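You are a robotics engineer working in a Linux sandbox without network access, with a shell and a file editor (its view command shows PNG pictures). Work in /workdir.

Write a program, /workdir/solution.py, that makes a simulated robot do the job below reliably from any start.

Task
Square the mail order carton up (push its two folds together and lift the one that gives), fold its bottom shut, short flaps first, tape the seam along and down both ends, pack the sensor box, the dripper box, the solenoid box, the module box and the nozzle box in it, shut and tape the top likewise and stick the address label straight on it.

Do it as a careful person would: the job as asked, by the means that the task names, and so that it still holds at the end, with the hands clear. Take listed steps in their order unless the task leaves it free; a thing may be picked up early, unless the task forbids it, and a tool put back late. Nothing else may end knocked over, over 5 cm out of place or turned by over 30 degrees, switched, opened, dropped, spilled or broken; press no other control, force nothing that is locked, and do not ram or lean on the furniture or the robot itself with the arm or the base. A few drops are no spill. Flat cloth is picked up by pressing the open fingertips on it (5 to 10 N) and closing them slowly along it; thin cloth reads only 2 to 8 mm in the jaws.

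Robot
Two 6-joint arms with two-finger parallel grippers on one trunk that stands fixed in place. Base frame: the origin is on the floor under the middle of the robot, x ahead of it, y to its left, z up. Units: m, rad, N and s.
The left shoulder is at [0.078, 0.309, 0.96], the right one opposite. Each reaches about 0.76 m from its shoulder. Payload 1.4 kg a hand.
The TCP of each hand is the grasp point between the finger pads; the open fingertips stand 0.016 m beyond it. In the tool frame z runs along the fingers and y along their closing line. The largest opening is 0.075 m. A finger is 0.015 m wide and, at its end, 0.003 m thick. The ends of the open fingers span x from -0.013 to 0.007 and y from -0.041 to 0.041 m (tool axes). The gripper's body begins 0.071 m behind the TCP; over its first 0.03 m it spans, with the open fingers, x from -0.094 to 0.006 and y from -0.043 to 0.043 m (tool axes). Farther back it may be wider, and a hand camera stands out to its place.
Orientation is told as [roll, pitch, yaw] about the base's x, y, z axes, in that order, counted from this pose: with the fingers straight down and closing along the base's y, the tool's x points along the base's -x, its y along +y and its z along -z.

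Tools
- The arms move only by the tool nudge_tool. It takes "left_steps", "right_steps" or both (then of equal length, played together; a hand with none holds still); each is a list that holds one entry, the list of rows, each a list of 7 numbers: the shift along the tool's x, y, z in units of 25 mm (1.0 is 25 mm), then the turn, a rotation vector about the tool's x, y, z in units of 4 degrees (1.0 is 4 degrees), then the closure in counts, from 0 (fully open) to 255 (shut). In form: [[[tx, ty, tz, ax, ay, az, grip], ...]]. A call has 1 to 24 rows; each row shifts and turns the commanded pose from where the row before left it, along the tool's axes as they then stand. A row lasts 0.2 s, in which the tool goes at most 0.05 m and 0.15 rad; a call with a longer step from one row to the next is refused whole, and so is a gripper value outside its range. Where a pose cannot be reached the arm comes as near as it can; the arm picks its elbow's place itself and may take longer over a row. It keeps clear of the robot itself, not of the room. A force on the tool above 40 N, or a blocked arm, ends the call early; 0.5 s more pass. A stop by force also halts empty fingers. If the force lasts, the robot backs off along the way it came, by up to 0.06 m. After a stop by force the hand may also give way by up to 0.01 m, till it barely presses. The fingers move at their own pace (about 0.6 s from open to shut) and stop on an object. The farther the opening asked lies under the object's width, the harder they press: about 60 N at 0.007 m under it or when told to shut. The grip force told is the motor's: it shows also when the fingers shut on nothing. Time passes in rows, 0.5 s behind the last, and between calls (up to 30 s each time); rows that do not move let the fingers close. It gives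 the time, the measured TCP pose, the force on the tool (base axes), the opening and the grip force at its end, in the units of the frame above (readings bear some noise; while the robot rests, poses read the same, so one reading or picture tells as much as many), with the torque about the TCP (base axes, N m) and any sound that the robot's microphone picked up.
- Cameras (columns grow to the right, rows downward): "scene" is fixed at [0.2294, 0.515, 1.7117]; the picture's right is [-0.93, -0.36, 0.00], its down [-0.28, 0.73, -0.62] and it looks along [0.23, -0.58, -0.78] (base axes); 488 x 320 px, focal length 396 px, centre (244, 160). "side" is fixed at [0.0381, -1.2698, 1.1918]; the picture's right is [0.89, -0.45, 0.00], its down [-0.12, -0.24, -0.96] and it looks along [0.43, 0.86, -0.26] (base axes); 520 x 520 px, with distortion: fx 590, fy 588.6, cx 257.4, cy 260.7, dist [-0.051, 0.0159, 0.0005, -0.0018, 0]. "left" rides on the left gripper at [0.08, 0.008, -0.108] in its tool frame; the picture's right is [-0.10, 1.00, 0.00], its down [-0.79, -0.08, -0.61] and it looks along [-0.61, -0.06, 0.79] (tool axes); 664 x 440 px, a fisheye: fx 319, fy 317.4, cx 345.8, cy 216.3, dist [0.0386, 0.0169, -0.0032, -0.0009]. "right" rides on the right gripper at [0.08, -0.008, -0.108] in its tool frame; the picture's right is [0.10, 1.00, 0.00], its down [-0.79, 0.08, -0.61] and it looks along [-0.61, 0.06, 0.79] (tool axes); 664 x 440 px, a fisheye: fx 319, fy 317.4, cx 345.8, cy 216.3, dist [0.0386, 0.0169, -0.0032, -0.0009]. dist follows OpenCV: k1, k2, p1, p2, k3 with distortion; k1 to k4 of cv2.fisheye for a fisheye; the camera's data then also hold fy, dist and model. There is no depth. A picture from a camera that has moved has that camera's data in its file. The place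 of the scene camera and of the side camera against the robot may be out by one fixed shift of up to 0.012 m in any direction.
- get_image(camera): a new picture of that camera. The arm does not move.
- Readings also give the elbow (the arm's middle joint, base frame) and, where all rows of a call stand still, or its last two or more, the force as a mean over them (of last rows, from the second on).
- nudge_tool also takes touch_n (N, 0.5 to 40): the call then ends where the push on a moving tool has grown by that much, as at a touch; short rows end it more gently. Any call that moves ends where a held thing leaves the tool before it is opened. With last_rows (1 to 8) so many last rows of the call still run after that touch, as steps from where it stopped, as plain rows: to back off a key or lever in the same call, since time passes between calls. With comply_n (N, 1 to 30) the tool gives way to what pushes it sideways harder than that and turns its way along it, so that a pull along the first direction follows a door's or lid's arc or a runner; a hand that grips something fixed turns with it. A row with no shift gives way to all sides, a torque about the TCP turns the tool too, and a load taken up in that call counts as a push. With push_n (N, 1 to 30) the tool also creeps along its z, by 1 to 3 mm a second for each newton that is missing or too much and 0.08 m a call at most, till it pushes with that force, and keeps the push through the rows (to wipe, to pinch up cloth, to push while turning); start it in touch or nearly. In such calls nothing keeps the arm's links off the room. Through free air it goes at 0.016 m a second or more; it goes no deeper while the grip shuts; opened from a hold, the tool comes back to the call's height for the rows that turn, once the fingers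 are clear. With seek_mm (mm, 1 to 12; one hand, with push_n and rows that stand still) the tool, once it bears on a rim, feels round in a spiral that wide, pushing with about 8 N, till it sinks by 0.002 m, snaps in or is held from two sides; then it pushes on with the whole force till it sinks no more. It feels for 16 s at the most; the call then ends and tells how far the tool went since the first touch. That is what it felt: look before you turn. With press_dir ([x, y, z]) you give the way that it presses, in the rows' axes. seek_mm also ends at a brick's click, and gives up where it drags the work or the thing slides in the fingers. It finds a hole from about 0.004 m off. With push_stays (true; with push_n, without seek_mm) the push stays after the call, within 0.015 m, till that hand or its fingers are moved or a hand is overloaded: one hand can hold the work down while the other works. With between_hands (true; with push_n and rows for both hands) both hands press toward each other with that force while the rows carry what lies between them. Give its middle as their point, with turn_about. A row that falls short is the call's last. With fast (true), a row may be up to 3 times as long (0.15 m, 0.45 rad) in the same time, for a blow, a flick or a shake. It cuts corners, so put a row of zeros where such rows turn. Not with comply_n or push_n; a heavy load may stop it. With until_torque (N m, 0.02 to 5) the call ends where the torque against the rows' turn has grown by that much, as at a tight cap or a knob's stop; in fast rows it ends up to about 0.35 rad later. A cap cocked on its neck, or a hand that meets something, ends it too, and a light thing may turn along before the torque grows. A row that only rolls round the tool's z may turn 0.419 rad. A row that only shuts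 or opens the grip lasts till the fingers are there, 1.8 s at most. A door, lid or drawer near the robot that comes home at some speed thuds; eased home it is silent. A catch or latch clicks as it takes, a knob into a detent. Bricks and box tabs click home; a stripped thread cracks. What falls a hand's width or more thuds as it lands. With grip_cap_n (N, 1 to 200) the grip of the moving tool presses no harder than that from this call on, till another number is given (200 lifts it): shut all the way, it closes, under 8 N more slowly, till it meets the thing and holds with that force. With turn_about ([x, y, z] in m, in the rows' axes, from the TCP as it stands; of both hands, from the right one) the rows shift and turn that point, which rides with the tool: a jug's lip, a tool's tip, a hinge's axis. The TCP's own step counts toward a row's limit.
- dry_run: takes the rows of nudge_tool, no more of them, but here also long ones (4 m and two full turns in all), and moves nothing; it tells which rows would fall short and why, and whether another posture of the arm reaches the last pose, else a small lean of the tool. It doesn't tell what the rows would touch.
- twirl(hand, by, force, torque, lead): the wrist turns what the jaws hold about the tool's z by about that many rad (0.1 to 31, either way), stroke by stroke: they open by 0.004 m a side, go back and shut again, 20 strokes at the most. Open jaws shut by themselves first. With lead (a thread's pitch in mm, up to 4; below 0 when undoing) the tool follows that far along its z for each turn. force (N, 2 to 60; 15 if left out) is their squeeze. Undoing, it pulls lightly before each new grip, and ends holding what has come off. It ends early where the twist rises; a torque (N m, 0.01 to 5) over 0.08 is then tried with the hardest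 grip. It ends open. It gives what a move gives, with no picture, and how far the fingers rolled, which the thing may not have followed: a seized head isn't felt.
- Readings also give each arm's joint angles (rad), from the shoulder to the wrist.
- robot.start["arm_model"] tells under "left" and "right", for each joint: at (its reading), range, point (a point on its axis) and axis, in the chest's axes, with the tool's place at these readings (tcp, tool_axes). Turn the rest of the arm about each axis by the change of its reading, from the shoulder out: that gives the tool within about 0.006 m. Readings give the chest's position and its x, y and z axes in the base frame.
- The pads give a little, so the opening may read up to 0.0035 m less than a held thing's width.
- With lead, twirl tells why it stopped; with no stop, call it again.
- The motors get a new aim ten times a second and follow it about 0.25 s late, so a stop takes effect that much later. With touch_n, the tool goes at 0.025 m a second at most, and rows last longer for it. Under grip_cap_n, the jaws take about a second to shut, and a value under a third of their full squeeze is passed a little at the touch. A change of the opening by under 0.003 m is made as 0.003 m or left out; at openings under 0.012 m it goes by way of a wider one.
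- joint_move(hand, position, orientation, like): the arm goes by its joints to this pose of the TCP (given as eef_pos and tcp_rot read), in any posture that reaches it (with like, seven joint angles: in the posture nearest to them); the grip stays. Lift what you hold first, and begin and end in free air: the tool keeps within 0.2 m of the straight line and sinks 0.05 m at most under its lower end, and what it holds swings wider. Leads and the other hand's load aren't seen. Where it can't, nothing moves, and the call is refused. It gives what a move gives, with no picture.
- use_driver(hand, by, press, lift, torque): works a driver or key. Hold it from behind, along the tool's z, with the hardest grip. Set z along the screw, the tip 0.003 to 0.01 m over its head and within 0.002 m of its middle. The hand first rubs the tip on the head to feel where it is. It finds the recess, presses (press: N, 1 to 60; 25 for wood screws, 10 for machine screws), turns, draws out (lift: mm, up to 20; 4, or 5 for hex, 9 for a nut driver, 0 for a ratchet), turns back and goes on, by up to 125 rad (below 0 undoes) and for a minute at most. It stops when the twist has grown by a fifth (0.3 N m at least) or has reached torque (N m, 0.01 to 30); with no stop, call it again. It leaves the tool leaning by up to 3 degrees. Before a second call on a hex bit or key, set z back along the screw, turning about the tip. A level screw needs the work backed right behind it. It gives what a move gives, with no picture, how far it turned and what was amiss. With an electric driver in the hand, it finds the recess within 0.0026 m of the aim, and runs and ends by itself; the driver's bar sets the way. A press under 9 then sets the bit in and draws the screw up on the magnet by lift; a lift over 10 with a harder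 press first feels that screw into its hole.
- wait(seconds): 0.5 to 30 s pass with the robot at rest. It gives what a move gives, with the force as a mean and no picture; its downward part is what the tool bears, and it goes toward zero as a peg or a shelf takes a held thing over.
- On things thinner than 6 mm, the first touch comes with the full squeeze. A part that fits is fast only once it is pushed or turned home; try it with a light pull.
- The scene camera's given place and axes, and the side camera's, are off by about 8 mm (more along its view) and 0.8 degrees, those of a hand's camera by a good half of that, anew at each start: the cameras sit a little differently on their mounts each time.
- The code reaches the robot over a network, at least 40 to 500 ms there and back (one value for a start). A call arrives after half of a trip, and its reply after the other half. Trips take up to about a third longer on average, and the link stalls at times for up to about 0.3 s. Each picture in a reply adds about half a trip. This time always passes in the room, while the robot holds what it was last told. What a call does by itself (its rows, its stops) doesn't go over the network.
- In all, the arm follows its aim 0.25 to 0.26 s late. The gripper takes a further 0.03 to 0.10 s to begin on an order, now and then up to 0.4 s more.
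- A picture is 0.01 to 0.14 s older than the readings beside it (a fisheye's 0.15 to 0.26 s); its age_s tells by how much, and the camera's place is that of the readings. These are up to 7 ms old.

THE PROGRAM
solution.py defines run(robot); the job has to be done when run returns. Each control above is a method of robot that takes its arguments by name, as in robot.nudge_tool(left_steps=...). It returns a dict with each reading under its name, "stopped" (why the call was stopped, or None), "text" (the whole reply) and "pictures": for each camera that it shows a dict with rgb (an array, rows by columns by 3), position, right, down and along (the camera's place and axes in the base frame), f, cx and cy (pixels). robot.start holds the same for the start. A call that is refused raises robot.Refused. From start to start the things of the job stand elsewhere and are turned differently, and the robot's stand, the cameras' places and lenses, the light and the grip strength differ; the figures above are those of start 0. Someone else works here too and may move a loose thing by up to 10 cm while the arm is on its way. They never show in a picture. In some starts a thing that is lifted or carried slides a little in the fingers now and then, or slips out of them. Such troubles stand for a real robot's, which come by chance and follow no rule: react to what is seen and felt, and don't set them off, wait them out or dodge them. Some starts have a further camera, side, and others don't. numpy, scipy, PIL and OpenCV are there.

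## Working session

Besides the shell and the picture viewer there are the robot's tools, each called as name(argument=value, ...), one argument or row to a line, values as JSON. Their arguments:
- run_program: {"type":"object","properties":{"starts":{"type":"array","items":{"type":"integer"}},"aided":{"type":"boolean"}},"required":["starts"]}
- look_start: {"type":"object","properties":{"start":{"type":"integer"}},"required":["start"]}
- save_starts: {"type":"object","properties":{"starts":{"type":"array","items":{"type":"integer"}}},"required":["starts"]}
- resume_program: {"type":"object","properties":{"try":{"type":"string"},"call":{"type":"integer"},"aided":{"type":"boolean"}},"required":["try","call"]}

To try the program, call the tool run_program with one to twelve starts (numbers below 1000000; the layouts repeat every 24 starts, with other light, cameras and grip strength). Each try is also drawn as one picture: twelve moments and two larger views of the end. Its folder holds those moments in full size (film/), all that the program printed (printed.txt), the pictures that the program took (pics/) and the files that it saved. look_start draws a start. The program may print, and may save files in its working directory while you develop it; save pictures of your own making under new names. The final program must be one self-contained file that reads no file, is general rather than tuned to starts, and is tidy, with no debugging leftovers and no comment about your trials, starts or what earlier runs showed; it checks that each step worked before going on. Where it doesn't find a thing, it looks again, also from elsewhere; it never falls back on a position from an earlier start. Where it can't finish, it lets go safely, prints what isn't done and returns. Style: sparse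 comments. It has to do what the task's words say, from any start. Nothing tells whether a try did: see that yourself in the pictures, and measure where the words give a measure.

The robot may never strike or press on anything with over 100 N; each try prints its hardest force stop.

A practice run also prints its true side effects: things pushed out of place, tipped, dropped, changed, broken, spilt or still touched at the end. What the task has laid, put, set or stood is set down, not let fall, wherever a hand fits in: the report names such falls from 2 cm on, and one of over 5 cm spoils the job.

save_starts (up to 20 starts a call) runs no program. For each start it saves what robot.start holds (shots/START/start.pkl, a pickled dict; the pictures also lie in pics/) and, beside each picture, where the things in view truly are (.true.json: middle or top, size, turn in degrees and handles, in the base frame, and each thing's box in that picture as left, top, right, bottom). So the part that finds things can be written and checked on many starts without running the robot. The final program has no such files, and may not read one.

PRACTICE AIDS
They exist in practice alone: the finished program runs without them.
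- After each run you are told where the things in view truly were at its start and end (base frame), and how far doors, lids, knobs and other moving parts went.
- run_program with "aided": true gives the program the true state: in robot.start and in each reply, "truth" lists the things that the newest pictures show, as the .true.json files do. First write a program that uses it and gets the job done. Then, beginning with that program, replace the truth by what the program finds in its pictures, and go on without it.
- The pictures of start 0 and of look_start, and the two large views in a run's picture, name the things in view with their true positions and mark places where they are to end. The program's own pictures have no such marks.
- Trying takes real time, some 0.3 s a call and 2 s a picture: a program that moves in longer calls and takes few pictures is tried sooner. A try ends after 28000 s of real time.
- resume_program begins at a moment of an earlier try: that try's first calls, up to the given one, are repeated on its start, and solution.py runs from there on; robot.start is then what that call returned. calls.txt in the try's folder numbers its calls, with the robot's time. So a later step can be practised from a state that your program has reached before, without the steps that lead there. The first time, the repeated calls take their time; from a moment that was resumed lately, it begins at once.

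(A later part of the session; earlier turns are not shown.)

```bash
cd /workdir && cat src/arm.py
```

```text
# ---------------------------------------------------------------- arms
LEADS = np.array([[0.0] * 6, [0.006, 0.025, 0.017, 0.022, 0.018, 0.016], [-0.006, -0.028, -0.027, -0.023, -0.018, -0.016]])
FINE = np.array([0.0015, 0.0015, 0.002, 0.003, 0.004, 0.006])
STIFF = np.array([80.0, 80.0, 80.0, 10.0, 10.0, 10.0])
# calibration: joint zeros, camera mount, sag per N m, gear play, arm mount
CAL_MEAN = np.r_[np.zeros(12), 0, 0.0004, 0.0004, 0.008, 0.012, 0, -0.003, -0.001, -0.0006, -0.0013, -0.0017, -0.0015,
                 0, 0, -0.003, -0.002, -0.015, 0]
CAL_SIGMA = np.r_[0.008, 0.02, 0.025, 0.05, 0.035, 0.06, [0.003] * 3, [0.005] * 3, 1e-4, 0.0008, 0.001, 0.002, 0.003,
                  1e-4, [0.0007] * 6, [0.012] * 2, 0.005, 0.004, 0.008, 0.002]
# spheres (x, y, z, radius) that fill a finger, counted from its pad, and the rest of the hand
FINGER = np.array([[0, 0.002, 0.012, 0.004], [-0.003, 0.003, -0.002, 0.007], [-0.008, 0.006, -0.02, 0.011],
                   [-0.014, 0.008, -0.037, 0.014], [-0.009, 0.011, -0.055, 0.014], [-0.036, 0.008, -0.052, 0.015],
                   [-0.06, 0.006, -0.058, 0.012], [-0.084, 0.004, -0.061, 0.010]])
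FINGER_HULL = np.array([[x, y * w, -0.074] for x, w in ((0.005, 0.024), (-0.094, 0.01)) for y in (-1, 1)])
PALM = np.array([[x, y, -0.083, 0.02] for x in (-0.012, -0.044, -0.076) for y in (-0.026, 0.026)]
                + [[-0.044, 0, z, 0.033] for z in (-0.11, -0.14, -0.172)]
                + [[0.01, 0, -0.13, 0.01], [0.045, 0, -0.128, 0.01], [0.088, 0, -0.122, 0.02]])
TRUNK = [(pose([0.045, 0, 0.865]), np.array([0.13, 0.425, 0.045])), (pose([-0.04, 0, 1.3]), np.array([0.05, 0.05, 0.45]))]


def camera_mount(hand):
    s = SIDE[hand]
    along = unit([-0.609, -0.0595 * s, 0.791])
    return pose([0.0797, 0.0083 * s, -0.108], frame(along, x=[-0.0975 * s, 0.9952, 0.0005]))


def load_torques(points, axes, at, force):
    return (np.cross(axes, at[..., None, :] - points) * force).sum(-1)


def weight_torques(hand, q, load=None):
    """Joint torques from the arm's own weight and from a held load (mass, place in the tool's frame)."""
    pts, axes, T = chain(hand, q)
    p1, p2, p3, p4 = np.moveaxis(pts, -2, 0)[1:5]
    parts = [(1, (p1 + p2) / 2, 1.0), (2, p2 * 0.55 + p3 * 0.45, 1.0), (3, (p3 + p4) / 2, 0.45), (4, p4, 0.4),
             (5, p4 + T[..., :3, 2] * 0.07, 0.65)]
    if load:
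        parts.append((5, T[..., :3, 3] + T[..., :3, :3] @ load[1], load[0]))
    return sum(load_torques(pts, axes, p, -9.81 * m * EZ) * (np.arange(6) <= j) for j, p, m in parts)


def arm_mount(hand, cal):
    base = pose([0.06, 0.3 * SIDE[hand], 0.92])
    return base @ small(cal[24:30]) @ inv(base)


def true_pose(hand, cal, q, tau, play):
    return arm_mount(hand, cal) @ fk(hand, q + cal[:6] + cal[12:18] * tau + cal[18:24] * play)


class Arm:
    def __init__(self, hand):
        self.hand, self.side = hand, SIDE[hand]
        self.base = np.array([0.06, 0.3 * self.side, 0.96])
        self.cal = CAL_MEAN.copy()
        self.grip, self.gap = 0.0, 0.075
        self.load = self.push = self.holds = self.held = None
        self.point = TIP * EZ
        self.q = self.q_cmd = self.wanted = self.goal = None
        self.synced = False
        self.play, self.way = np.zeros(6), np.zeros(6, int)
        self.leads = LEADS.copy()
        self.force = np.zeros(3)

    def read(self, reply):
        q = joints_of(self.hand, reply[self.hand + "_joint angles"])
        if self.q is not None:
            self.play = np.clip(self.play + (q - self.q) / 0.004, -1, 1)
        self.q = q
        self.gap = reply[self.hand + "_finger_gap"]
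        self.force = np.array(reply[self.hand + "_contact_force"])

    def state(self):
        return self.q, weight_torques(self.hand, self.q, self.load) + self.push_torques(self.q), self.play

    def push_torques(self, q):
        if self.push is None:
            return 0.0
        pts, axes, T = chain(self.hand, q)
        return load_torques(pts, axes, T[..., :3, 3] + T[..., :3, :3] @ self.point, -self.push)

    def at(self, q):
        return true_pose(self.hand, self.cal, q, weight_torques(self.hand, q, self.load), 0.0)

    @property
    def T(self):
        return true_pose(self.hand, self.cal, *self.state())

    @property
    def tip(self):
        return apply(self.T, TIP * EZ)

    @property
    def mount(self):
        return camera_mount(self.hand) @ small(self.cal[6:12])

    def release(self):
        self.load = self.holds = self.held = None

    def heading(self, p):
        return math.atan2(p[1] - self.base[1], p[0] - self.base[0])

    def solve(self, T):
        """Joint readings at which the tool truly has this pose, and their margin to the limits."""
        q, stretch = ik(self.hand, inv(arm_mount(self.hand, self.cal)) @ T)
        q = q - self.cal[:6] - self.cal[12:18] * (weight_torques(self.hand, q, self.load) + self.push_torques(q))
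        return q, np.minimum(np.minimum(q - Q_LO, Q_HI - q).min(-1), 8 * (stretch - 0.004))

    def body(self, q, gap=None):
        """Centres and radii of spheres that fill the arm and what it holds; the fingertips come first."""
        pts, axes, T = chain(self.hand, q + self.cal[:6] + self.cal[12:18] * weight_torques(self.hand, q, self.load))
        finger = FINGER + [0, (self.gap if gap is None else gap) / 2, 0, 0]
        local = [np.stack([finger, finger * [1, -1, 1, 1]], 1).reshape(-1, 4), PALM]
        local = np.vstack(local + ([] if self.held is None else [self.held]))
        p1, p2, p3, p4 = np.moveaxis(pts, -2, 0)[1:5]
        knee = p2 + FORE_UP * unit(np.cross(p3 - p2, axes[..., 1, :]))
        links = [(p4 - 0.062 * axes[..., 4, :], 0.042), (p3, 0.046), (p2, 0.056), (knee, 0.046)]
        links += [(p3 + (knee - p3) * t, 0.032) for t in (0.2, 0.4, 0.6, 0.8)]
        links += [(p1 + (p2 - p1) * t, 0.045) for t in (0.25, 0.5, 0.75)]
        centres = np.concatenate([local[:, :3] @ np.swapaxes(T[..., :3, :3], -1, -2) + T[..., None, :3, 3],
                                  np.stack([p for p, _ in links], -2)], -2)
        return apply(arm_mount(self.hand, self.cal), centres), np.r_[local[:, 3], [r for _, r in links]]

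    def sag(self, q):
        return (weight_torques(self.hand, q, self.load) - weight_torques(self.hand, q) + self.push_torques(q)) / STIFF

    def commands(self, qs):
        """Motor aims that lead the wanted joint path by the friction's lag and by the give under load and push."""
        qs = np.array(qs)
        leads, here = [], self.q
        for q in qs:
            moves = np.abs(q - here) > FINE
            self.way = np.where(moves, np.sign(q - here), self.way).astype(int)
            here = np.where(moves, q, here)
            leads.append(self.leads[self.way, np.arange(6)])
        self.wanted = qs[-1]
        return np.clip(qs + leads - self.sag(qs), Q_LO + 0.005, Q_HI - 0.005)

    def learn(self, gain):
        """Corrects the leads by what a move through free air has left over."""
        self.leads[self.way, np.arange(6)] += gain * np.clip(self.wanted - self.q, -0.02, 0.02)
        self.leads = np.clip(self.leads, LEADS - 0.025, LEADS + 0.025)

    @property
    def astray(self):
        return bool(np.any(np.array(apart(fk(self.hand, self.wanted), fk(self.hand, self.q))) > [0.017, 0.06]))

    @property
    def miss(self):
        return norm(apply(self.T, self.point) - apply(self.goal, self.point))


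def closure(gap):
    return float(np.clip(255 * (1 - gap / 0.075), 0, 255))


def between_joints(a, b, t):
    return a + (b - a) * t


def box_distance(points, boxes):
    """Signed distance from points to the nearest of the boxes, given as pairs of pose and half sizes."""
    nearest = np.full(points.shape[:-1], 1.0)
    for T, half in boxes:
        d = np.abs((points - T[:3, 3]) @ T[:3, :3]) - half
        nearest = np.minimum(nearest, norm(np.maximum(d, 0)) + np.minimum(d.max(-1), 0))
    return nearest


class Robot:
    """Moves both arms along paths of true tool poses."""

    def __init__(self, link):
        self.link = link
        self.left, self.right = Arm("left"), Arm("right")
        self.arms = (self.left, self.right)
        self.rng = np.random.default_rng(0)
        self.heard = set()
        self.read(link.start)

    def other(self, arm):
        return self.right if arm is self.left else self.left

    def read(self, reply):
        for arm in self.arms:
            arm.read(reply)
        self.heard.update(re.findall(r"\b(?:rip|snap|thud)\b", reply.get("text", "")))
        return reply

    def sync(self, arm):
        """Sets the motors' aim to where the arm is."""
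        arm.push, arm.wanted = None, np.clip(arm.q, Q_LO + 0.01, Q_HI - 0.01)
        T = fk(arm.hand, arm.wanted - arm.sag(arm.wanted))
        angles = Rot.from_matrix(T[:3, :3] @ DOWN).as_euler("xyz")
        try:
            self.read(self.link.joint_move(hand=arm.hand, position=T[:3, 3].tolist(), orientation=angles.tolist()))
            arm.q_cmd, arm.synced = ik(arm.hand, T)[0], True
        except self.link.Refused:
            print('   sync refused')  #dev
            arm.q_cmd, arm.synced = arm.q, False
        arm.goal = arm.T

    def play(self, paths, hold=1, grips=None):
        """Plays joint paths of equal length, one entry a row."""
        aims = {arm: np.vstack([arm.q_cmd, arm.commands(qs)]) for arm, qs in paths.items()}
        count = len(next(iter(aims.values())))
        parts = np.ones(count - 1)
        for arm, qs in aims.items():
            T = fk(arm.hand, qs)
            D = inv(T[:-1]) @ T[1:]
            parts = np.maximum(parts, np.ceil(np.maximum(norm(D[:, :3, 3]) / 0.044, norm(logr(D[:, :3, :3])) / 0.13)))
        at = np.r_[np.concatenate([i + np.arange(n) / n for i, n in enumerate(parts)]), [count - 1] * (hold + 1)]
        rows = {}
        for arm, qs in aims.items():
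            aims[arm] = np.array([np.interp(at, np.arange(count), joint) for joint in qs.T]).T
            T = fk(arm.hand, aims[arm])
            D = inv(T[:-1]) @ T[1:]
            rows[arm] = np.c_[D[:, :3, 3] / 0.025, logr(D[:, :3, :3]) / (4 * D2R), np.full(len(D), arm.grip)]
            if grips and arm in grips:
                rows[arm][-hold - 2:, 6] = arm.grip = closure(grips[arm])
        for k in range(0, len(at) - 1, 24):
            reply = self.read(self.link.nudge_tool(**{a.hand + "_steps": [rows[a][k:k + 24].tolist()] for a in rows}))
            for arm in rows:
                arm.q_cmd = aims[arm][k + 1:k + 25][-1]
            if reply["stopped"] or "short" in reply["text"]:
                print("stopped:", reply["stopped"], [l[:200] for l in reply["text"].split("\n") if "short" in l], [(a.hand, a.q.round(2), a.force) for a in rows])  #dev
                for arm in self.arms:
                    self.sync(arm)
                raise Failed("a move was stopped")

    def follow(self, ways, speed=0.12, hold=1, grips=None):
        """Moves through tool poses on straight lines; two hands go through their lists in step."""
        ways = {arm: [arm.goal, *np.reshape(w, (-1, 4, 4))] for arm, w in ways.items()}
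        poses = {arm: [] for arm in ways}
        for i in range(1, max(len(w) for w in ways.values())):
            legs = {arm: (w[min(i, len(w)) - 1], w[min(i, len(w) - 1)]) for arm, w in ways.items()}
            n = max(1, *(math.ceil(max(d, a / 4) / speed / 0.2 - 0.1) for d, a in (apart(*g) for g in legs.values())))
            for arm, (A, B) in legs.items():
                poses[arm] += [between(A, B, (k + 1) / n) for k in range(n)]
        paths = {}
        for arm, w in poses.items():
            paths[arm], margin = arm.solve(np.array(w))
            if margin.min() < -0.2:
                raise Failed("a pose is out of the %s arm's reach" % arm.hand)
            if margin.min() < 0: print('   reach', arm.hand, margin.min().round(2), paths[arm][margin.argmin()])  #dev
        for arm, w in ways.items():
            arm.goal = w[-1]
        return self.play(paths, hold, grips)

    def settle(self, *arms, hold=2):
        """Takes up what is left between the tools and their goals."""
        return self.play({arm: [arm.solve(arm.goal)[0]] for arm in arms}, hold)

    def realign(self, arm):
        """Clears what the motors' aim has strayed by."""
        print('   astray', self.link.n, arm.hand, np.round(apart(fk(arm.hand, arm.wanted), fk(arm.hand, arm.q)), 3), arm.wanted - arm.q, arm.force)  #dev
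        goal = arm.goal
        self.sync(arm)
        arm.goal = goal

    def refine(self, *arms, within=0.0015):
        """Brings tools that touch nothing close to their goals."""
        for _ in range(3):
            arms = [arm for arm in arms if arm.miss > within]
            if not arms:
                break
            for arm in arms:
                if arm.astray:
                    self.realign(arm)
                else:
                    arm.learn(0.8)
            self.settle(*arms, hold=1)

    def jaws(self, gaps, **options):
        for arm, gap in gaps.items():
            arm.grip = closure(gap)
        self.read(self.link.nudge_tool(**{a.hand + "_steps": [[[0.0] * 6 + [a.grip]] * 2] for a in gaps}, **options))

    def rooms(self, arm, q, avoid, touch=(), gap=None, partner=True):
        """Room between each sphere of the arm and the boxes to avoid, those that its fingertips may touch, and the other arm."""
        centres, radii = arm.body(q, gap)
        far = box_distance(centres, avoid)
        if len(avoid):
            hand = centres[..., :-11, :]
            own = np.minimum(norm(hand - arm.base + 0.01 * EZ) - 0.078, norm(hand[..., None, :] - centres[..., None, -3:, :]).min(-1) - 0.04)
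            far[..., :-11] = np.minimum(far[..., :-11], own)
            far[..., :-3] = np.minimum(far[..., :-3], box_distance(centres[..., :-3, :], TRUNK))
        far[..., 4:] = np.minimum(far[..., 4:], box_distance(centres[..., 4:, :], touch) + 0.006)
        if partner is not False:
            other = self.other(arm)
            spots, size = other.body(other.q if partner is True else partner)
            d = (centres ** 2).sum(-1)[..., None] + (spots ** 2).sum(-1) - 2 * centres @ spots.T
            far = np.minimum(far, (np.sqrt(np.maximum(d, 0)) - size).min(-1) - 0.01)
        return far - radii

    def clearance(self, arm, q, avoid, touch=(), gap=None, partner=True):
        return self.rooms(arm, q, avoid, touch, gap, partner).min(-1)

    def rate(self, arm, options, avoid, touch=(), gap=None, partner=True, keep=600, cost=0.0):
        """Scores rows of tool poses by their worst joint margin and room; 1 is ample, below 0 won't do."""
        q, margin = arm.solve(options)
        score = np.minimum(margin.min(-1) / 0.2, 1)
        best = np.argsort(cost - score)[:keep]
        best = best[score[best] > -0.5]
        room = np.full(len(score), -9.0)
        room[best] = self.clearance(arm, q[best], avoid, touch, gap, partner).min(-1) / 0.015
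        return np.where(score > -0.5, np.minimum(score, room), score - 9)

    def choose(self, arm, options, avoid, touch=(), gap=None, partner=True, cost=0.0, what="a move"):
        score = self.rate(arm, options, avoid, touch, gap, partner, cost=cost)
        k = np.argmax(score + 2 * np.minimum(score - 0.1, 0) - cost - 10 * (score < -0.3))
        if score[k] < 0.6: print('   tight', what, arm.hand, score[k].round(2), arm.solve(options[k])[1].min().round(2))  #dev
        if score[k] < -0.3:
            raise Failed("the %s arm has no posture for %s" % (arm.hand, what))
        return k

    def thread(self, arm, options, avoid, touch, gap, partner=None, cost=0.0, what="a move"):
        """Picks one tool pose for each waypoint, so that all have room and each lies near the one before."""
        layers = []
        for k, poses in enumerate(options):
            score = self.rate(arm, poses[:, None], avoid[k], touch[k], gap, False if partner is None else partner[k], 900)
            price = np.broadcast_to(cost, options.shape[:2])[k] + 2 * (1 - score) ** 2
            best = np.argsort(price)[:400]
            q, total, back = arm.solve(poses[best])[0], price[best], None
            if layers:
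                step = ((q[:, None] - layers[-1][1]) ** 2).sum(-1)
                sums = layers[-1][2] + 2 * step + 4 * step ** 2
                total, back = total + sums.min(1), sums.argmin(1)
            layers.append((best, q, total, back, score[best]))
        i, way, worst = layers[-1][2].argmin(), [], 1.0
        for poses, (best, _, _, back, score) in zip(options[::-1], layers[::-1]):
            way.append(poses[best[i]])
            worst, i = min(worst, score[i]), i if back is None else back[i]
        if worst < 0.3: print('   tight', what, arm.hand, round(worst, 2))  #dev
        if worst < -0.4:
            raise Failed("the %s arm has no posture for %s" % (arm.hand, what))
        return np.array(way[::-1])

    def route(self, arm, end, avoid, gap):
        """Joint waypoints to the end that keep clear of things, from two trees grown toward each other."""
        ends = np.array([arm.q, end])
        own = self.rooms(arm, ends, avoid, gap=gap)
        if own[1].min() < -0.008:
            raise Failed("the %s arm's place is taken" % arm.hand)

        def advance(a, b):
            qs = a + (b - a) * np.linspace(0, 1, 3 + int(np.abs(b - a).max() / 0.05))[:, None]
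            near = np.abs(qs[:, None] - ends).max(-1)[..., None]
            need = np.minimum(room, (np.minimum(own, room) - 0.003 + 0.05 * near).min(1))
            blocked = np.flatnonzero(np.any(self.rooms(arm, qs, avoid, gap=gap) < need, 1))
            return (b, True) if not len(blocked) else (qs[max(0, blocked[0] - 2)], False)

        def extend(tree, q):
            parent = min(tree, key=lambda node: norm(node[-1] - q))
            q, arrived = advance(parent[-1], q)
            if arrived or norm(q - parent[-1]) > 0.05:
                tree.append(parent + [q])
                return tree[-1], arrived
            return parent, False

        for room in (0.025, 0.016, 0.009, 0.003):
            if advance(*ends)[1]:
                return [end]
            trees = [[[q]] for q in ends]
            for i in range(300):
                side = i % 2
                q = between_joints(ends[side], ends[1 - side], self.rng.random() ** 2)
                q = q + self.rng.normal(size=6) * [0.3, 0.4, 0.4, 0.4, 0.3, 0.3] + [0, -0.3, 0, 0, 0, 0]
                first = extend(trees[side], np.clip(q, Q_LO + 0.1, Q_HI - 0.1))[0]
                second, met = extend(trees[1 - side], first[-1])
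                if met:
                    path = (first + second[-2::-1])[::1 - 2 * side]
                    for _ in range(40):
                        (j, s), (k, t) = (divmod(x, 1) for x in np.sort(self.rng.random(2)) * (len(path) - 1))
                        j, k = int(j), int(k)
                        a, b = between_joints(*path[j:j + 2], s), between_joints(*path[k:k + 2], t)
                        if k > j and advance(a, b)[1]:
                            path = path[:j + 1] + [a, b] + path[k + 1:]
                    return path[1:]
        raise Failed("the %s arm finds no free way" % arm.hand)

    def go(self, arm, T, avoid, gap=None, hold=1):
        """Moves to a tool pose by the joints, round whatever is in the way, the slower the nearer."""
        if arm.astray:
            self.realign(arm)
        end = np.clip(arm.solve(T)[0], Q_LO + 0.02, Q_HI - 0.02)
        early = gap is not None and self.clearance(arm, arm.q, avoid, gap=gap) > 0.008
        corners = np.array([arm.q] + self.route(arm, end, avoid, gap if early else arm.gap))
        if early:
            arm.grip = closure(gap)
        path = np.vstack([*(np.linspace(a, b, 1 + int(norm(b - a) / 0.04), endpoint=False) for a, b in zip(corners, corners[1:])), end])
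        pace = np.clip(0.04 + 2.2 * self.clearance(arm, path[1:], avoid), 0.06, 0.14)
        rows = np.r_[0, np.cumsum(np.abs(np.diff(path, axis=0)).max(-1) / pace + 1e-6)]
        at = np.linspace(0, rows[-1], math.ceil(rows[-1]) + 1)[1:]
        arm.goal = T
        self.play({arm: np.array([np.interp(at, rows, joint) for joint in path.T]).T}, hold, None if gap is None else {arm: gap})
        if arm.astray:
            self.realign(arm)
            self.settle(arm)
```

```bash
cd /workdir && cat src/carton.py && sed -n 960,1122p src/job.py && cat src/aid.py src/dev.py
```

```text
# ---------------------------------------------------------------- the carton's shape
TABLE = 0.74
LONG, WIDE, CARD = 0.24, 0.17, 0.0035
HIGH_LONG, HIGH_SHORT, FLAP, SLOT = 0.0505, 0.047, 0.0865, 0.002
WALLS = ("front", "right", "back", "left")  #dev
FLAT = 2 * D2R


def wall_frames(shear):
    """Wall frames in the carton's frame: x from bottom to top, z inward, origin on the card's mid-plane."""
    c, s = math.cos(shear), math.sin(shear)
    corners = np.array([[0, LONG / 2, 0], [0, -LONG / 2, 0], [0, -LONG / 2 - WIDE * c, WIDE * s],
                        [0, LONG / 2 - WIDE * c, WIDE * s]]) + [0, 0, CARD / 2]
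    frames = []
    for i, turn in enumerate((0, -shear, math.pi, math.pi - shear)):
        R = rx(turn)
        frames.append(pose((corners[i] + corners[(i + 1) % 4]) / 2 - R[:, 2] * CARD / 2, R))
    return frames


def carton_plates(T, shear, bottom, top):
    """Poses and half sizes of the four walls, the four bottom flaps and the four top flaps."""
    poses, halves = [None] * 12, [None] * 12
    for i, W in enumerate(wall_frames(shear)):
        W = T @ W
        high, half = (HIGH_SHORT, WIDE / 2) if i % 2 else (HIGH_LONG, LONG / 2)
        poses[i], halves[i] = W, (high, half, CARD / 2)
        for k, end, angle in ((4, -1, bottom[i]), (8, 1, top[i])):
            R = ry(-end * angle)
            poses[k + i] = W @ pose(np.array([end * high, 0, 0]) + end * FLAP / 2 * R[:, 0], R)
            halves[k + i] = (FLAP / 2, half - SLOT, CARD / 2)
    return np.array(poses), np.array(halves)


class Carton:
    """Its frame lies in the front wall: x runs from bottom to top, y along the seams, z toward the back wall."""

    def __init__(self, T, shear=FLAT, flaps=np.zeros((2, 4)), taped=0):
        self.T, self.shear, self.flaps, self.taped = T, shear, np.array(flaps, float), taped
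        self.flaps[:taped] = math.pi / 2

    def but(self, **changes):
        return Carton(**{**vars(self), **changes})

    def plates(self):
        return carton_plates(self.T, self.shear, *self.flaps)

    def boxes(self, without=()):
        return [box for i, box in enumerate(zip(*self.plates())) if i not in without]

    @property
    def middle(self):
        return self.T @ pose([0, -WIDE / 2 * math.cos(self.shear), CARD / 2 + WIDE / 2 * math.sin(self.shear)])

    def folded(self, end, walls, angle):
        flaps = self.flaps.copy()
        flaps[end, list(walls)] = angle
        return self.but(flaps=flaps)

    def on_flap(self, end, wall, radius, along=0.0, off=0.0):
        """A point on the outer face of a flap, counted from its crease."""
        return apply(self.plates()[0][4 + 4 * end + wall], [(2 * end - 1) * (radius - FLAP / 2), along, -CARD / 2 - off])

    @property
    def upper(self):
        return int(self.T[2, 0] > 0)

    @property
    def stands(self):
        return bool(abs(self.T[2, 0]) > 0.7)

    def toppled(self):
        """The carton as it would rest after falling over each of its four lower edges."""
        corners = np.vstack([apply(P, half * grid(*[(-1, 1)] * 3).T) for P, half in self.boxes()])
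        for way in (sign * unit(axis * [1, 1, 0]) for axis in self.T[:3, :3].T if abs(axis[2]) < 0.7 for sign in (-1, 1)):
            edge = pose((corners @ way).max() * way + TABLE * EZ)
            yield self.but(T=edge @ pose(np.zeros(3), rotv(np.cross(EZ, way) * math.pi / 2)) @ inv(edge) @ self.T)

    def moved(self, M):
        self.T = M @ self.T
                best = score.max(), arm, ways[score.argmax()]
        score, arm, way = best
        print('slide', arm.hand, score)  #dev
        if score < -0.5:
            raise Failed("no hand can take the carton to its place")
        self.approach(arm, way, 0.05, 0.004)
        self.confirm(arm)
        self.follow({arm: way[1]}, 0.08)
        self.pinch(arm, 60)
        self.follow({arm: way[2:-1]}, 0.08)
        self.refine(arm, within=0.004)
        self.jaws({arm: 0.05})
        arm.release()
        self.follow({arm: way[-1]}, 0.1)
        c.moved(moves[-1])
        self.see_carton()

    def clear_of(self, arm, way):
        """Parks the other hand if it is in this one's way."""
        if self.clearance(arm, arm.solve(np.array(way))[0], ()).min() < 0.05:
            self.park(self.other(arm))

    def approach(self, arm, way, gap=None, within=0.003):
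        self.clear_of(arm, way)
        self.reach(arm, way[0], gap)
        self.refine(arm, within=within)

    def back_off(self, arm):
        """Draws a hand a little away from what it touches."""
        arm.push, arm.point, arm.goal = None, TIP * EZ, arm.T
        if arm.holds == "carton":
            self.jaws({arm: 0.03}, grip_cap_n=200)
            arm.release()
        elif arm.holds in (*BOXES, "gun"):
            self.jaws({arm: 0})
            if arm.gap < 0.008:
                self.doubtful.add(arm.holds)
                arm.release()
        elif not arm.holds and arm.grip > 250 and arm.gap > 0.008:
            self.jaws({arm: 0.075})
        if self.clearance(arm, arm.q, self.everything()) < 0.012:
            ways = unit(grid((-1, 0, 1), (-1, 0, 1), (0.01, 1, 3)).T - 0.5 * arm.T[:3, 2])
            options = pose(ways[:, None] * np.array([0.015, 0.03, 0.05])[:, None]) @ arm.T
            q, margin = arm.solve(options)
            room = np.minimum(self.clearance(arm, q, self.everything()), 0.03)
            self.follow({arm: options[np.argmax(room.sum(1) + 0.3 * np.minimum(margin.min(1), 0))]}, 0.06)
        if not arm.synced:
            self.sync(arm)

    def recover(self):
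        """Takes the hands off the work, and finds the carton and whatever else may have moved anew."""
        for arm in self.arms:
            self.back_off(arm)
        if not self.unknown:
            for arm in self.arms:
                if arm.holds not in (None, "gun"):
                    self.park(arm)
            self.see_carton()
            shots = self.shoot("scene")
            for name in ("gun", "feeder", *BOXES):
                if name in (*self.packed, self.left.holds, self.right.holds) or not (name in self.doubtful or self.is_gone(shots, name)):
                    continue
                if name in BOXES and self.carton.stands and self.carton.upper and self.shows_inside(name):
                    self.packed.add(name)
                elif name != "feeder" or not (self.labelled or self.left.holds):
                    self.seek(name)
        self.unsure = False

    def stands_at(self, place, slack=1):
        return np.all(np.abs(self.carton_place() - place) < np.multiply(slack, [0.013, 0.013, 0.08]))

    def opening_step(self):
        c = self.carton
        if not self.cleared:
            return "make room", self.clear_work_zone
        if c.shear < 20 * D2R and any(plan := self.flat_plan()):
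            return "push the flat carton into reach", self.place_flat, *plan
        if not c.stands and c.shear < 70 * D2R:
            return "square the carton up", self.square
        return "stand the carton up", self.stand_up, 0, 28 * D2R, (0.455, -0.12)

    def closing_step(self, end):
        flaps, name = self.carton.flaps[end] / D2R, ("bottom", "top")[end]
        place = TAPING if end or flaps[1::2].min() > 78 or flaps[::2].max() > 15 else SHORT_FLAPS
        if self.long_flaps_shut and flaps[::2].min() > 38:
            return ("tape the " + name, self.tape) if self.can_tape() else ("slide the carton round", self.herd, TAPING)
        if not self.stands_at(place, 1 + 2 * (flaps.max() > 15 and (end or place is SHORT_FLAPS))) and flaps[::2].max() < 15:
            return "slide the carton to close the " + name, self.slide_carton, place
        if flaps[::2].max() < 15 and flaps[1::2].min() < 78:
            for wall in (1, 3):
                if flaps[wall] < 15:
                    return "bend a short %s flap" % name, self.break_crease, wall
            return "fold the short %s flaps" % name, (self.shut_short_flaps, self.latch_short_flaps)[end]
        for wall in (0, 2):
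            if flaps[wall] < 15:
                return "bend a long %s flap" % name, self.break_crease, wall
        return "fold the long %s flaps" % name, self.shut_long_flaps

    def next_step(self):
        """What is to be done now, going by the state of things: words, a method and its arguments."""
        c = self.carton
        if self.unsure:
            return "look things over", self.recover
        for arm in self.arms:
            if arm.holds == "gun":
                return "lay the tape gun down", self.put_gun, self.gun_spot
            if arm.holds in BOXES:
                return "set the %s box down" % arm.holds, self.set_down, arm
        if self.given_up:
            return None if self.gun_home or self.gun_spot is None else ("put the tape gun back", self.return_gun)
        if not self.calibrated:
            return "find the flat carton", self.calibrate
        if self.unknown:
            return "find the things on the table", self.survey
        if self.taped < 2 and not self.gun_is_ready():
            return "turn the tape gun round", self.stage_gun
        if self.taped == 0:
            return self.closing_step(0) if c.stands else self.opening_step()
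        if self.taped == 1:
            if not c.stands:
                return "stand the carton on its bottom", self.stand_up, 1, PACKING[2] - math.pi / 2, PACKING[:2]
            if not c.upper:
                return ("tip the carton over", self.lay_down) if self.stands_at(TIPPING, (3.4, 2, 2)) else ("slide the carton round", self.herd, TIPPING)
            for name in SLOTS:
                if name not in self.packed:
                    if not self.stands_at(PACKING, 1 + bool(self.packed)):
                        return "slide the carton to pack it", self.slide_carton, PACKING
                    return "pack the %s box" % name, self.pack_box, name
            return self.closing_step(1)
        if not self.gun_home:
            return "put the tape gun back", self.return_gun
        if not self.labelled:
            return ("stick the label on", self.stick_label) if self.left.holds else ("take the label", self.take_label)
        return None

    def attempt(self, words, method, *arguments):
        self.aid_step(words)  #dev
        try:
            method(*arguments)
        except (Failed, ValueError, self.link.Refused) as error:
            print("Couldn't %s: %s" % (words, error))
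            if not isinstance(error, Failed): import traceback; print(traceback.format_exc())  #dev
            self.unsure = True

    def work(self):
        tries = collections.Counter()
        while step := self.next_step():
            tries[step[0]] += 1
            if tries[step[0]] <= (4 if self.unsure else 10):
                self.attempt(*step)
                tries["look things over"] *= self.unsure
            elif self.given_up:
                break
            else:
                print("Gave up trying to", step[0])
                self.given_up, self.unsure, tries = True, False, collections.Counter()
        for arm in self.arms:
            self.attempt("draw back", self.back_off, arm)
            self.attempt("draw back", self.park, arm)
        left = [*["shutting and taping the bottom"] * (self.taped < 1), *("packing the %s box" % name for name in SLOTS if name not in self.packed),
                *["shutting and taping the top"] * (self.taped < 2), *["the label"] * (not self.labelled),
                *["putting the tape gun back"] * (self.gun_spot is not None and not self.gun_home)]
        print("Not done: " + ", ".join(left) if left else "The carton is packed, taped and labelled.")


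GOT = []
def truth_carton(seen, guess, G):
    c = guess.but(); got = set()
    for n, t in seen.items():
        w = n.split()
        if w[0] != 'carton' or 'now' not in t: continue
        if w[2] == 'wall': c.shear = (180 - t['now'] if w[1] == 'back' else t['now']) * D2R
        else: c.flaps[int(w[2] == 'top'), WALLS.index(w[1])] = t['now'] * D2R; got.add((int(w[2] == 'top'), WALLS.index(w[1])))
    idx, P = ([0], [seen['carton']['centre']]) if 'carton' in seen else ([], [])
    for n, t in seen.items():
        w = n.split()
        if w[0] == 'carton' and 'now' in t:
            idx.append(WALLS.index(w[1]) + {'wall': 0, 'bottom': 4, 'top': 8}[w[2]]); P.append(t['centre'])
    if len(idx) < 4: return None
    loc = c.but(T=np.eye(4)).plates()[0][idx, :3, 3]; P = np.array(P)
    R = Rot.align_vectors(P - P.mean(0), loc - loc.mean(0))[0].as_matrix()
    c.T = G @ pose(P.mean(0) - R @ loc.mean(0), R); GOT[:] = got
    return c
def level(c):
    """the true carton, set level on its nearest face; and its tilt"""
    R = c.T[:3, :3]; k = np.argmax(np.abs(R[2])); v = R[:, k] * np.sign(R[2, k]); a = np.cross(v, EZ); tilt = math.asin(norm(a))
    if tilt > 0.15: return c, tilt
    M = pose(c.middle[:3, 3]); d = c.but(T=M @ pose(np.zeros(3), rotv(a)) @ inv(M) @ c.T)
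    low = min(P[2, 3] - np.abs(P[2, :3]) @ half for P, half in d.boxes())
    if not d.stands: low = min(P[2, 3] - np.abs(P[2, :3]) @ half for P, half in d.boxes()[:4])
    return d.but(T=pose((TABLE - low) * EZ) @ d.T), tilt
def carton_error(c, t):
    d = (c.middle - t.middle)[:3, 3] * 1e3; a = logr(c.T[:3, :3] @ t.T[:3, :3].T) / D2R
    return norm(d[:2]), norm(a), (c.shear - t.shear) / D2R, ((c.flaps - t.flaps)[t.upper] / D2R).round().astype(int)
def say(c):
    m = c.middle; k = 1 if c.stands else 0
    return '%s %.3f %.3f yaw %.0f sh %.0f fl %s %s' % (('lies', 'up%d' % c.upper)[c.stands], *m[:2, 3], wrap(math.atan2(m[1, k], m[0, k]) / D2R, 180), c.shear / D2R, *(c.flaps / D2R).round().astype(int))
NAMES = {'gun': 'red tape gun', 'feeder': 'address label', **{n: n + ' box' for n in BOXES}}
class Aided:
    """compares with the true state, and puts it in place of finds that are far off"""
    override = False
    def aid_frame(self):
        t = truth_carton(self.link.truth, self.carton, np.eye(4))
        self.G = self.carton.T @ inv(level(t)[0].T) if t else np.eye(4)
    def aid_lift(self, *a): pass
    def aid_step(self, words):
        self.tag = words; save(self, str(self.link.n)); print('[%d %.0fs] == %s' % (self.link.n, self.link.t, words))
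    def aid_carton(self, c, share, how):
        if not self.link.aided:
            print('  [%d] %s %.2f %s' % (self.link.n, how, share, say(c))); return c, share
        t = truth_carton(self.link.fresh, self.carton, self.G)
        if t is None or (how == 'see' and t.stands and len({g for g in GOT if g[0] == t.upper}) < 4):
            self.link.get_image(camera='side' if 'side' in self.link.start['pictures'] else 'scene'); t = truth_carton(self.link.fresh, self.carton, self.G)
        if t is None: print('  no truth'); return c, share
        t, tilt = level(t); e = carton_error(c, t)
        bad = e[0] > 5 or e[1] > 2.5 or abs(e[2]) > 4 or share < 0.65 or (how == 'see' and t.stands and np.abs(e[3]).max() > 8)
        print('  [%d] %s %s%s | share %.2f err %.0f mm %.1f deg sh %.0f %s%s' % (self.link.n, how, say(t), ' TILT %.0f' % (tilt / D2R) * (tilt > 0.04), share, *e, ' BAD' * bool(bad)))
        with open('finds.pkl', 'ab') as f: pickle.dump((self.link.n, how, (t.T, t.shear, t.flaps), (c.T, c.shear, c.flaps), share), f)
        return (t.but(), 1.0) if bad and self.override else (c, share)
    def aid_thing(self, name, T, half, share, old=None):
        t = self.link.fresh.get(NAMES.get(name)) or (old is None and self.link.truth.get(NAMES.get(name)))
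        if not t: print('  [%d] %s %.2f %s' % (self.link.n, name, share, T[:2, 3])); return T, half, share
        Q = self.G @ pose(t['centre'], rz((t['yaw'] + 90 * (name == 'feeder')) * D2R))
        if name in BOXES and Q[:3, 0] @ (T if old is None else old)[:3, 0] < 0: Q = Q @ pose(np.zeros(3), rz(math.pi))
        d, a = apart(T, Q); bad = d > 0.009 or a > 0.12 or share < 0.45
        print('  [%d] %s %s %s | share %.2f err %.0f mm %.0f deg%s%s' % (self.link.n, 'seek' if old is None else 'glance', name, Q[:3, 3], share, d * 1e3, a / D2R, ' BAD' * bool(bad), '' if old is None else ' moved %.0f' % (apart(Q, old)[0] * 1e3)))
        return (Q, self.things[name][1], 1.0) if bad and self.override and old is not None else (T, half, share)
    def aid_gun(self, x, share):
        t = self.link.fresh.get(NAMES['gun']); true = None
        if t:
            gun = self.right.T @ inv(self.grasp); v = np.array(t['centre']) - t['handles'][0]; true = round(math.atan2(v @ gun[:3, 2], v @ gun[:3, 0]) / D2R, 1)
        print('  [%d] gun check' % self.link.n, (x[:3] * 1e3).round(1), round(x[3] / D2R, 1), 'true', true, 'share %.2f' % share)
    def aid_note(self, tag, *arms):
        if not self.link.aided: return
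        keep, self.tag = self.tag, tag; self.shoot(*arms, 'scene'); self.tag = keep
        t = truth_carton(self.link.fresh, self.carton, self.G); out = say(t) if t and not arms else ''
        for arm in self.arms:
            h = self.link.fresh.get(NAMES.get({'label': 'feeder'}.get(arm.holds, arm.holds)))
            if h: out += ' %s off %s' % (arm.holds, (1e3 * (apply(inv(arm.T), apply(self.G, h['centre'])) - (inv(self.grasp)[:3, 3] if arm.holds != 'label' else 0))).round())
        if tag == 'packed': out = ' '.join('%s %s' % (n[:3], (1e3 * apply(inv(self.slot(n, self.carton)), apply(self.G, h['centre']))).round()) for n in self.packed if (h := self.link.fresh.get(NAMES[n])))
        print('  [%d] %s %s' % (self.link.n, tag, out))


import pickle, os, time
np.set_printoptions(precision=3, suppress=True, linewidth=200)
import builtins
def print(*a):
    with open('log.txt', 'a') as f: builtins.print(*a, file=f)
class Link:
    def __init__(self, robot, n=0):
        self.robot, self.n, self.start, self.Refused = robot, n, robot.start, robot.Refused
        self.truth, self.fresh, self.t, self.known = {}, {}, 0, set(); self.aided = 'truth' in robot.start
        self.note(robot.start)
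    def note(self, r):
        for t in r.get('truth', []) or []:
            self.truth[t['name'].replace('mail order ', '')] = self.fresh[t['name'].replace('mail order ', '')] = t
    def __getattr__(self, name):
        def call(**kw):
            r = getattr(self.robot, name)(**kw)
            self.n += 1; self.last = r; self.t = r.get('time_s', self.t)
            if name == 'get_image': self.note(r)
            else: self.fresh = {}
            for line in r['text'].split('\n'):
                key = ''.join(ch for ch in line if ch.isalpha())[:40]
                if 'heard' in line: print('      [%d] %s' % (self.n, line))
                elif key not in self.known and not line.startswith(('left_', 'right_', 'chest', 'time_s')) and name != 'get_image': self.known.add(key); print('      [%d] TEXT %s' % (self.n, line[:250]))
            return r
        return call

def save(b, name):
    d = {k: v for k, v in b.__dict__.items() if k not in ('link', 'last_fit')}
    pickle.dump((b.link.n, pack(d), b.link.truth), open('ck_%s.pkl' % name, 'wb'))
def pack(d):
    import io
    class P(pickle.Pickler):
        def reducer_override(self, o):
            if type(o).__name__ in ('Arm', 'Carton', 'View'): return (dict, ([('_cls', type(o).__name__)] + list(o.__dict__.items()),))
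            return NotImplemented
    f = io.BytesIO(); P(f).dump(d); return f.getvalue()
def unpack(o, memo):
    if isinstance(o, dict) and '_cls' in o:
        if id(o) not in memo:
            x = memo[id(o)] = object.__new__(globals()[o['_cls']]); x.__dict__.update({k: unpack(v, memo) for k, v in o.items() if k != '_cls'})
        return memo[id(o)]
    if isinstance(o, dict): return {k: unpack(v, memo) for k, v in o.items()}
    if isinstance(o, (list, tuple)): return type(o)(unpack(v, memo) for v in o)
    return o
def upgrade(b):
    taped = b.__dict__.pop('taped', None); fresh = Job(type('L', (), {'start': pickle.load(open('/workdir/shots/0/start.pkl', 'rb'))}))
    if taped is not None and b.carton: b.carton = Carton(b.carton.T, b.carton.shear, b.carton.flaps, taped)
    for k, v in vars(fresh).items(): b.__dict__.setdefault(k, v)
    for a, f in zip(b.arms, fresh.arms):
        for k, v in vars(f).items(): a.__dict__.setdefault(k, v)
def load(robot, run, start, name):
    n, d, truth = pickle.load(open('/workdir/runs/%03d_start%d/ck_%s.pkl' % (run, start, name), 'rb'))
    b = Job.__new__(Job); b.__dict__.update(unpack(pickle.loads(d), {}))
    upgrade(b); b.link = Link(robot, n); b.link.truth = {**truth, **b.link.truth}
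    return b
def guarded(b):
    import traceback
    try: b.work()
    except Exception: print(traceback.format_exc())
    print('END t %.0f cpu %.0f taped %d packed %d gun %d label %d' % (b.link.t, time.process_time(), b.taped, len(b.packed), b.gun_home, b.labelled))
def pics(b,tag,cams=('side',)):
    for c in cams:
        r=b.link.get_image(camera=c); cv2.imwrite('%s_%s.png'%(tag,c),r['pictures'][c]['rgb'][...,::-1])
def errs(b):
    for a in b.arms:
        if a.hand[0] in getattr(b, 'shown', 'lr'): print('     ', a.hand[0], 'err mm', ((a.T - a.goal)[:3, 3] * 1e3).round(0), 'deg', (logr(a.T[:3, :3] @ a.goal[:3, :3].T) / D2R).round(0), 'F', a.force, 'gap', a.gap)
def felt(a):
    pts, axes, T = chain(a.hand, a.q)
    J = np.cross(axes, apply(T, a.point) - pts)
    tau = STIFF * (a.q_cmd - a.leads[a.way, np.arange(6)] - a.q) - (weight_torques(a.hand, a.q, a.load) - weight_torques(a.hand, a.q)) * -1
    w = np.array([1, .5, .6, 3, 4, 4.])
    return np.linalg.lstsq(J * w[:, None], tau * w, rcond=None)[0]
def peek(b,arm,target,eye_dir,dist,tag):
    """points the hand's camera at a target from a direction"""
    d=unit(eye_dir); roll,j1,j2=grid(np.arange(-180,180,15)*D2R,(-0.3,0,0.3),(-0.5,-0.25,0))
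    up=np.array([-d[1],d[0],0.]); C=pose(np.array(target)+d*dist,frame(-d,x=up)@rz(roll)@ry(j1)@rx(j2))
    T=C@inv(arm.mount); k=b.choose(arm,T[:,None],b.everything(),cost=abs(j1)+abs(j2))
    b.reach(arm,T[k]); r=b.link.get_image(camera=arm.hand); cv2.imwrite(tag+'.png',r['pictures'][arm.hand]['rgb'][...,::-1])

def record(b,shot,pic,spheres,reply):
    p={k:v for k,v in pic.items() if k!='rgb'}; c=b.carton
    d=dict(n=b.link.n,t=b.link.t,name=shot.name,pic=p,png=cv2.imencode('.png',pic['rgb'])[1],T=shot.T,spheres=spheres,tint=shot.tint,truth=reply.get('truth'),
           tag=getattr(b,'tag',''),carton=c and (c.T,c.shear,c.flaps.copy()),states={a.hand:a.state() for a in b.arms},goals={a.hand:a.goal for a in b.arms},tools={a.hand:a.T for a in b.arms},things=dict(b.things),holds=[a.holds for a in b.arms],grasp=getattr(b,'grasp',None),gaps=[a.gap for a in b.arms])
    with open('shots.pkl','ab') as f: pickle.dump(d,f)

def aim_of(arm, reply):
    pts, axes, T = chain(arm.hand, arm.q)
    tau = (np.cross(axes, T[:3, 3] - pts) * reply[arm.hand + '_contact_force']).sum(-1) + axes @ reply[arm.hand + '_moment']
    return arm.q - tau / STIFF
def resume(robot, options):
    """loads the checkpoint whose joint readings fit"""
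    def off(o):
        b = load(robot, *o); return sum(norm(a.q - joints_of(a.hand, robot.start[a.hand + '_joint angles'])) for a in b.arms)
    return load(robot, *min(options, key=off))
```

```bash
cd /workdir && cat tmp/pl.py && python3 tmp/pl.py 076 0 1 2 3 4 5 6 7 8 9 10 11 2>&1 | cut -c1-200 | head -230
```

```text
import re,sys
for s in sys.argv[2:]:
    out=''; on=False
    for l in open(f'/workdir/runs/{sys.argv[1]}_start{s}/log.txt').read().split('\n'):
        if '== square' in l: out+='\n%s:'%s; on=True
        elif '==' in l: on=False
        if not on: continue
        if m:=re.search(r'confirm \w+ (\S+) (\S+) yaw (\S+) .*err (\d+)',l): out+=' (%s %s %s e%s)'%m.groups()
        if m:=re.search(r'^ +(in|16) \[ *(\S+) +(\S+) +([^ \]]+) *\]',l): out+=' %s%.0f/%.1f'%('P'*(m[1]=='16'),float(m[2]),float(m[4]))
        if m:=re.search(r'lift (\d+) \[ *(\S+) +(\S+) +([^ \]]+) *\]',l): out+=' L%.0f'%float(m[3])
        if 'Couldn' in l: out+=' !'+l.split(': ')[1][-14:]
        if m:=re.search(r'see \w+ .* sh (\d+) fl',l): out+=' =%s'%m[1]
    print(out,end='')

0: (0.555 -0.282 -10 e1) -41/11.8 -27/8.6 -17/8.6 -9/8.5 -2/5.4 5/6.0 13/4.6 P9/2.0 L-0 L-5 L-22 L-12 L31 !on slides away
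0: (0.571 -0.264 -9 e1) -41/12.5 -27/9.0 -19/8.2 -9/9.3 -0/6.5 5/5.9 14/5.3 P12/3.7 L1 L-8 L-21 L-10 L-2 L-2 L-9 L-12 L-8 L-8 L-10 L-25 =22
0: (0.585 -0.246 -10 e1) -40/11.3 -28/9.7 -18/8.0 -10/7.1 -1/7.9 7/7.9 14/5.0 P13/2.6 L-0 L-21 L-24 L1 L25 L17 L7 L-4 L-2 L-5 L-15 L-27 =82
2: (0.557 -0.252 -11 e1) -39/12.6 -28/8.4 -18/7.4 -9/8.1 -0/8.8 7/9.3 15/9.9 !he lower layer
2: (0.571 -0.259 -12 e1) -39/13.9 -27/8.2 -18/8.4 -10/7.5 -0/9.7 6/10.3 15/9.6 !he lower layer
2: (0.584 -0.265 -13 e1) -39/13.9 -28/9.9 -18/6.6 -9/7.7 -1/8.2 6/9.4 16/9.1 !he lower layer
2: (0.598 -0.272 -14 e0) -40/14.0 -27/9.5 -17/8.5 -8/6.9 -2/7.3 6/6.0 14/4.3 P14/2.9 L-1 L-7 L-20 L-18 L-7 L2 L-4 L-11 L-8 L-5 L-6 L-5 =88
3: (0.578 -0.315 -12 e1) -43/8.0 -27/9.2 -18/7.9 -9/8.6 -1/8.3 6/10.1 16/9.2 !he lower layer
3: (0.593 -0.322 -13 e1) -42/12.2 -28/8.4 -17/7.9 -7/5.2 -1/9.3 4/9.2 17/9.2 !he lower layer
3: (0.608 -0.328 -15 e2) -38/12.5 -29/6.6 -18/8.3 -9/7.3 0/7.7 6/9.6 15/10.8 !he lower layer
3: (0.619 -0.336 -16 e0) -42/11.2 -30/9.4 -17/8.0 -10/7.1 -0/8.0 7/10.7 15/10.9 !he lower layer
3: (0.630 -0.343 -17 e1) -42/12.8 -29/9.0 -18/7.6 -9/7.5 -0/8.8 6/10.4 16/9.7 !he lower layer
3: (0.651 -0.327 -18 e1) -44/12.5 -28/8.1 -17/7.7 -10/7.7 -2/6.7 8/10.2 16/8.6 !he lower layer
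3: (0.665 -0.337 -19 e1) -41/15.4 -29/7.0 -18/7.9 -9/5.6 0/11.2 10/12.5 15/11.3 !he lower layer
3: (0.657 -0.331 -20 e1) -40/12.6 -30/7.7 -18/8.4 -10/6.8 0/10.4 6/10.6 14/9.6 !he lower layer
3: (0.670 -0.340 -19 e1) -42/13.0 -28/9.0 -16/8.3 -10/7.3 -2/6.6 4/8.0 15/8.4 !he lower layer
3: (0.687 -0.355 -15 e1) -41/18.3 -27/20.6 -16/21.4 -8/22.7 3/25.6 10/27.1 16/31.4 !he lower layer
4: (0.579 -0.314 -20 e1) -40/10.7 -28/6.6 -17/8.2 -8/8.5 -1/7.6 5/5.4 13/2.6 P14/4.3 L3 L-7 L-20 L13 !on slides away
4: (0.592 -0.309 -22 e1) -40/10.1 -28/7.2 -18/6.7 -8/7.6 -2/6.2 6/5.4 13/4.2 P10/4.1 L-1 L-11 !ve was stopped
4: (0.599 -0.311 -24 e1) -38/9.5 -28/7.0 -18/8.0 -9/6.9 -2/5.6 5/6.5 10/2.8 P11/3.6 L-0 L-5 L-6 L-4 L0 L8 !on slides away
4: (0.597 -0.336 -23 e0) -38/10.3 -28/7.2 -17/8.3 -10/5.5 -1/8.0 8/8.0 13/2.1 P12/5.7 L-1 L-4 L-16 L8 L19 L20 L7 L-13 L-20 L0 L-0 L-9 =22
4: (0.610 -0.321 -21 e1) -38/10.6 -26/7.8 -18/7.9 -8/7.1 -1/7.1 6/6.5 13/4.2 P12/2.0 L1 L-10 L-8 L4 L24 L23 L12 L-1 L-1 L-1 L-1 L-19 =22
4: (0.613 -0.315 -21 e1) -39/10.4 -27/7.5 -17/7.2 -9/7.0 -0/7.3 6/7.5 14/4.5 P13/5.1 L-0 L-11 L-9 L4 L26 L25 L11 L-2 L-2 L-2 L-5 L-24 =22
4: (0.615 -0.312 -20 e1) -39/10.5 -27/8.4 -17/6.5 -9/6.8 -1/7.9 6/7.1 14/3.4 P12/1.9 L1 L-10 L-10 L1 L23 L23 L10 L-3 L-3 L-2 L-10 L-29 =22
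4: (0.615 -0.307 -19 e2) -39/10.0 -27/5.8 -18/7.4 -8/8.4 -1/7.1 6/6.5 15/4.8 P15/7.6 L1 L-17 L-13 L-1 L27 L20 L9 L-4 L-5 L-4 L-16 L-33 =22
4: (0.616 -0.303 -19 e1) -38/10.5 -27/6.9 -18/6.7 -9/8.2 -2/7.9 7/6.7 14/4.0 P13/6.1 L-1 L-13 L-12 L-2 L25 L20 L8 L-3 L-3 L-5 L-19 L-35 !d doesn't give
4: (0.616 -0.300 -18 e1) -39/10.1 -27/7.3 -18/7.4 -8/7.3 -1/6.6 7/7.4 14/4.1 P13/5.9 L-1 L-15 L-17 L0 L27 L18 L7 L-3 L-3 L-5 L-23 L-33 =36
5: (0.545 -0.319 -22 e1) -40/9.5 -27/7.9 -18/6.2 -10/7.5 -1/7.7 6/8.7 16/9.5 !he lower layer
5: (0.556 -0.328 -23 e1) -40/10.2 -28/6.5 -19/6.7 -8/8.8 -1/6.8 6/5.4 14/4.3 P8/-3.7 L-1 L-7 L18 !on slides away
5: (0.556 -0.330 -28 e1) -45/4.4 -30/4.9 -19/5.5 -9/7.5 -2/6.4 6/5.8 14/5.2 P13/0.8 L-0 L-7 L13 !on slides away
5: (0.574 -0.330 -22 e2) -42/0.6 -29/2.2 -19/1.7 -10/7.0 0/7.4 9/12.7 15/13.8 !he lower layer
5: (0.569 -0.323 -24 e2) -43/1.2 -30/1.1 -19/1.4 -9/6.6 1/11.6 9/12.6 17/13.1 !he lower layer
5: (0.554 -0.310 -22 e1) -43/1.5 -30/1.9 -18/4.4 -9/6.0 -0/8.8 6/5.3 15/6.4 P13/4.9 L-1 L-5 L-8 L-5 L0 L-2 L-8 L-13 L-11 L-9 L-7 L-7 =90
6: (0.603 -0.272 7 e0) -40/12.5 -26/9.0 -17/8.9 -9/7.2 -1/8.3 3/6.6 14/5.0 P16/2.1 L2 L-5 L-6 L12 !on slides away
6: (0.616 -0.270 5 e1) -39/12.1 -27/9.5 -18/7.6 -8/8.3 -2/7.6 5/6.0 15/5.0 P16/3.0 L4 L-7 L-13 L11 !on slides away
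6: (0.627 -0.270 2 e2) -39/12.8 -27/9.2 -17/7.8 -10/7.6 -1/7.7 6/5.6 14/5.9 P16/3.3 L-1 L-9 L-6 L-4 L-1 L3 !on slides away
6: (0.637 -0.271 -0 e1) -38/14.4 -28/8.9 -19/8.6 -8/6.2 -0/8.6 7/7.4 14/6.7 P13/1.0 L0 L-20 L-24 L23 L26 L14 L-1 L-14 L-13 L-11 L-9 L-9 =91
7: (0.544 -0.264 -9 e1) -43/10.9 -29/8.5 -18/8.8 -9/8.2 -1/6.6 5/5.1 13/3.1 P14/3.4 L0 L-8 L-4 L-3 L-1 L2 !on slides away
7: (0.557 -0.264 -11 e1) -42/12.6 -29/7.1 -19/7.7 -9/7.9 -1/8.3 4/4.9 14/4.7 P14/2.3 L-3 L-15 L-20 L22 L22 L10 L-2 L-8 L-6 L-5 L-7 L-10 =92
8: (0.540 -0.283 -17 e2) -43/10.4 -30/7.4 -17/7.0 -10/6.0 -2/6.5 4/6.5 14/6.0 P17/5.2 L-0 L-7 L-5 L0 L2 L1 L-2 L-9 L-6 L-3 L-4 L-3 =90
9: (0.535 -0.278 -21 e1) -41/15.0 -29/8.0 -18/7.7 -9/8.0 -1/9.5 9/10.4 17/10.4 !he lower layer
9: (0.590 -0.319 -10 e1) -43/12.8 -30/8.2 -17/7.6 -9/5.7 -3/6.9 2/6.3 13/6.9 P10/1.0 L1 L-16 L-16 L-7 L-4 L-2 L-6 L-15 L-12 L-8 L-8 L-12 =92
10: (0.568 -0.301 -3 e3) -44/2.5 -29/4.4 -19/6.0 -9/6.5 -1/6.4 4/5.9 13/4.0 P15/7.6 L-1 L-2 L-10 L-5 L-1 L-0 L-5 L-8 L-5 L-3 L-5 L-9 =92
11: (0.537 -0.278 -18 e1) -39/12.7 -28/7.3 -18/6.2 -7/8.3 -2/7.8 6/6.3 14/5.7 P13/5.2 L-2 L-5 L-11 L-2 L1 L2 L-4 L-7 L-6 L-4 L-6 L-4 =90
```

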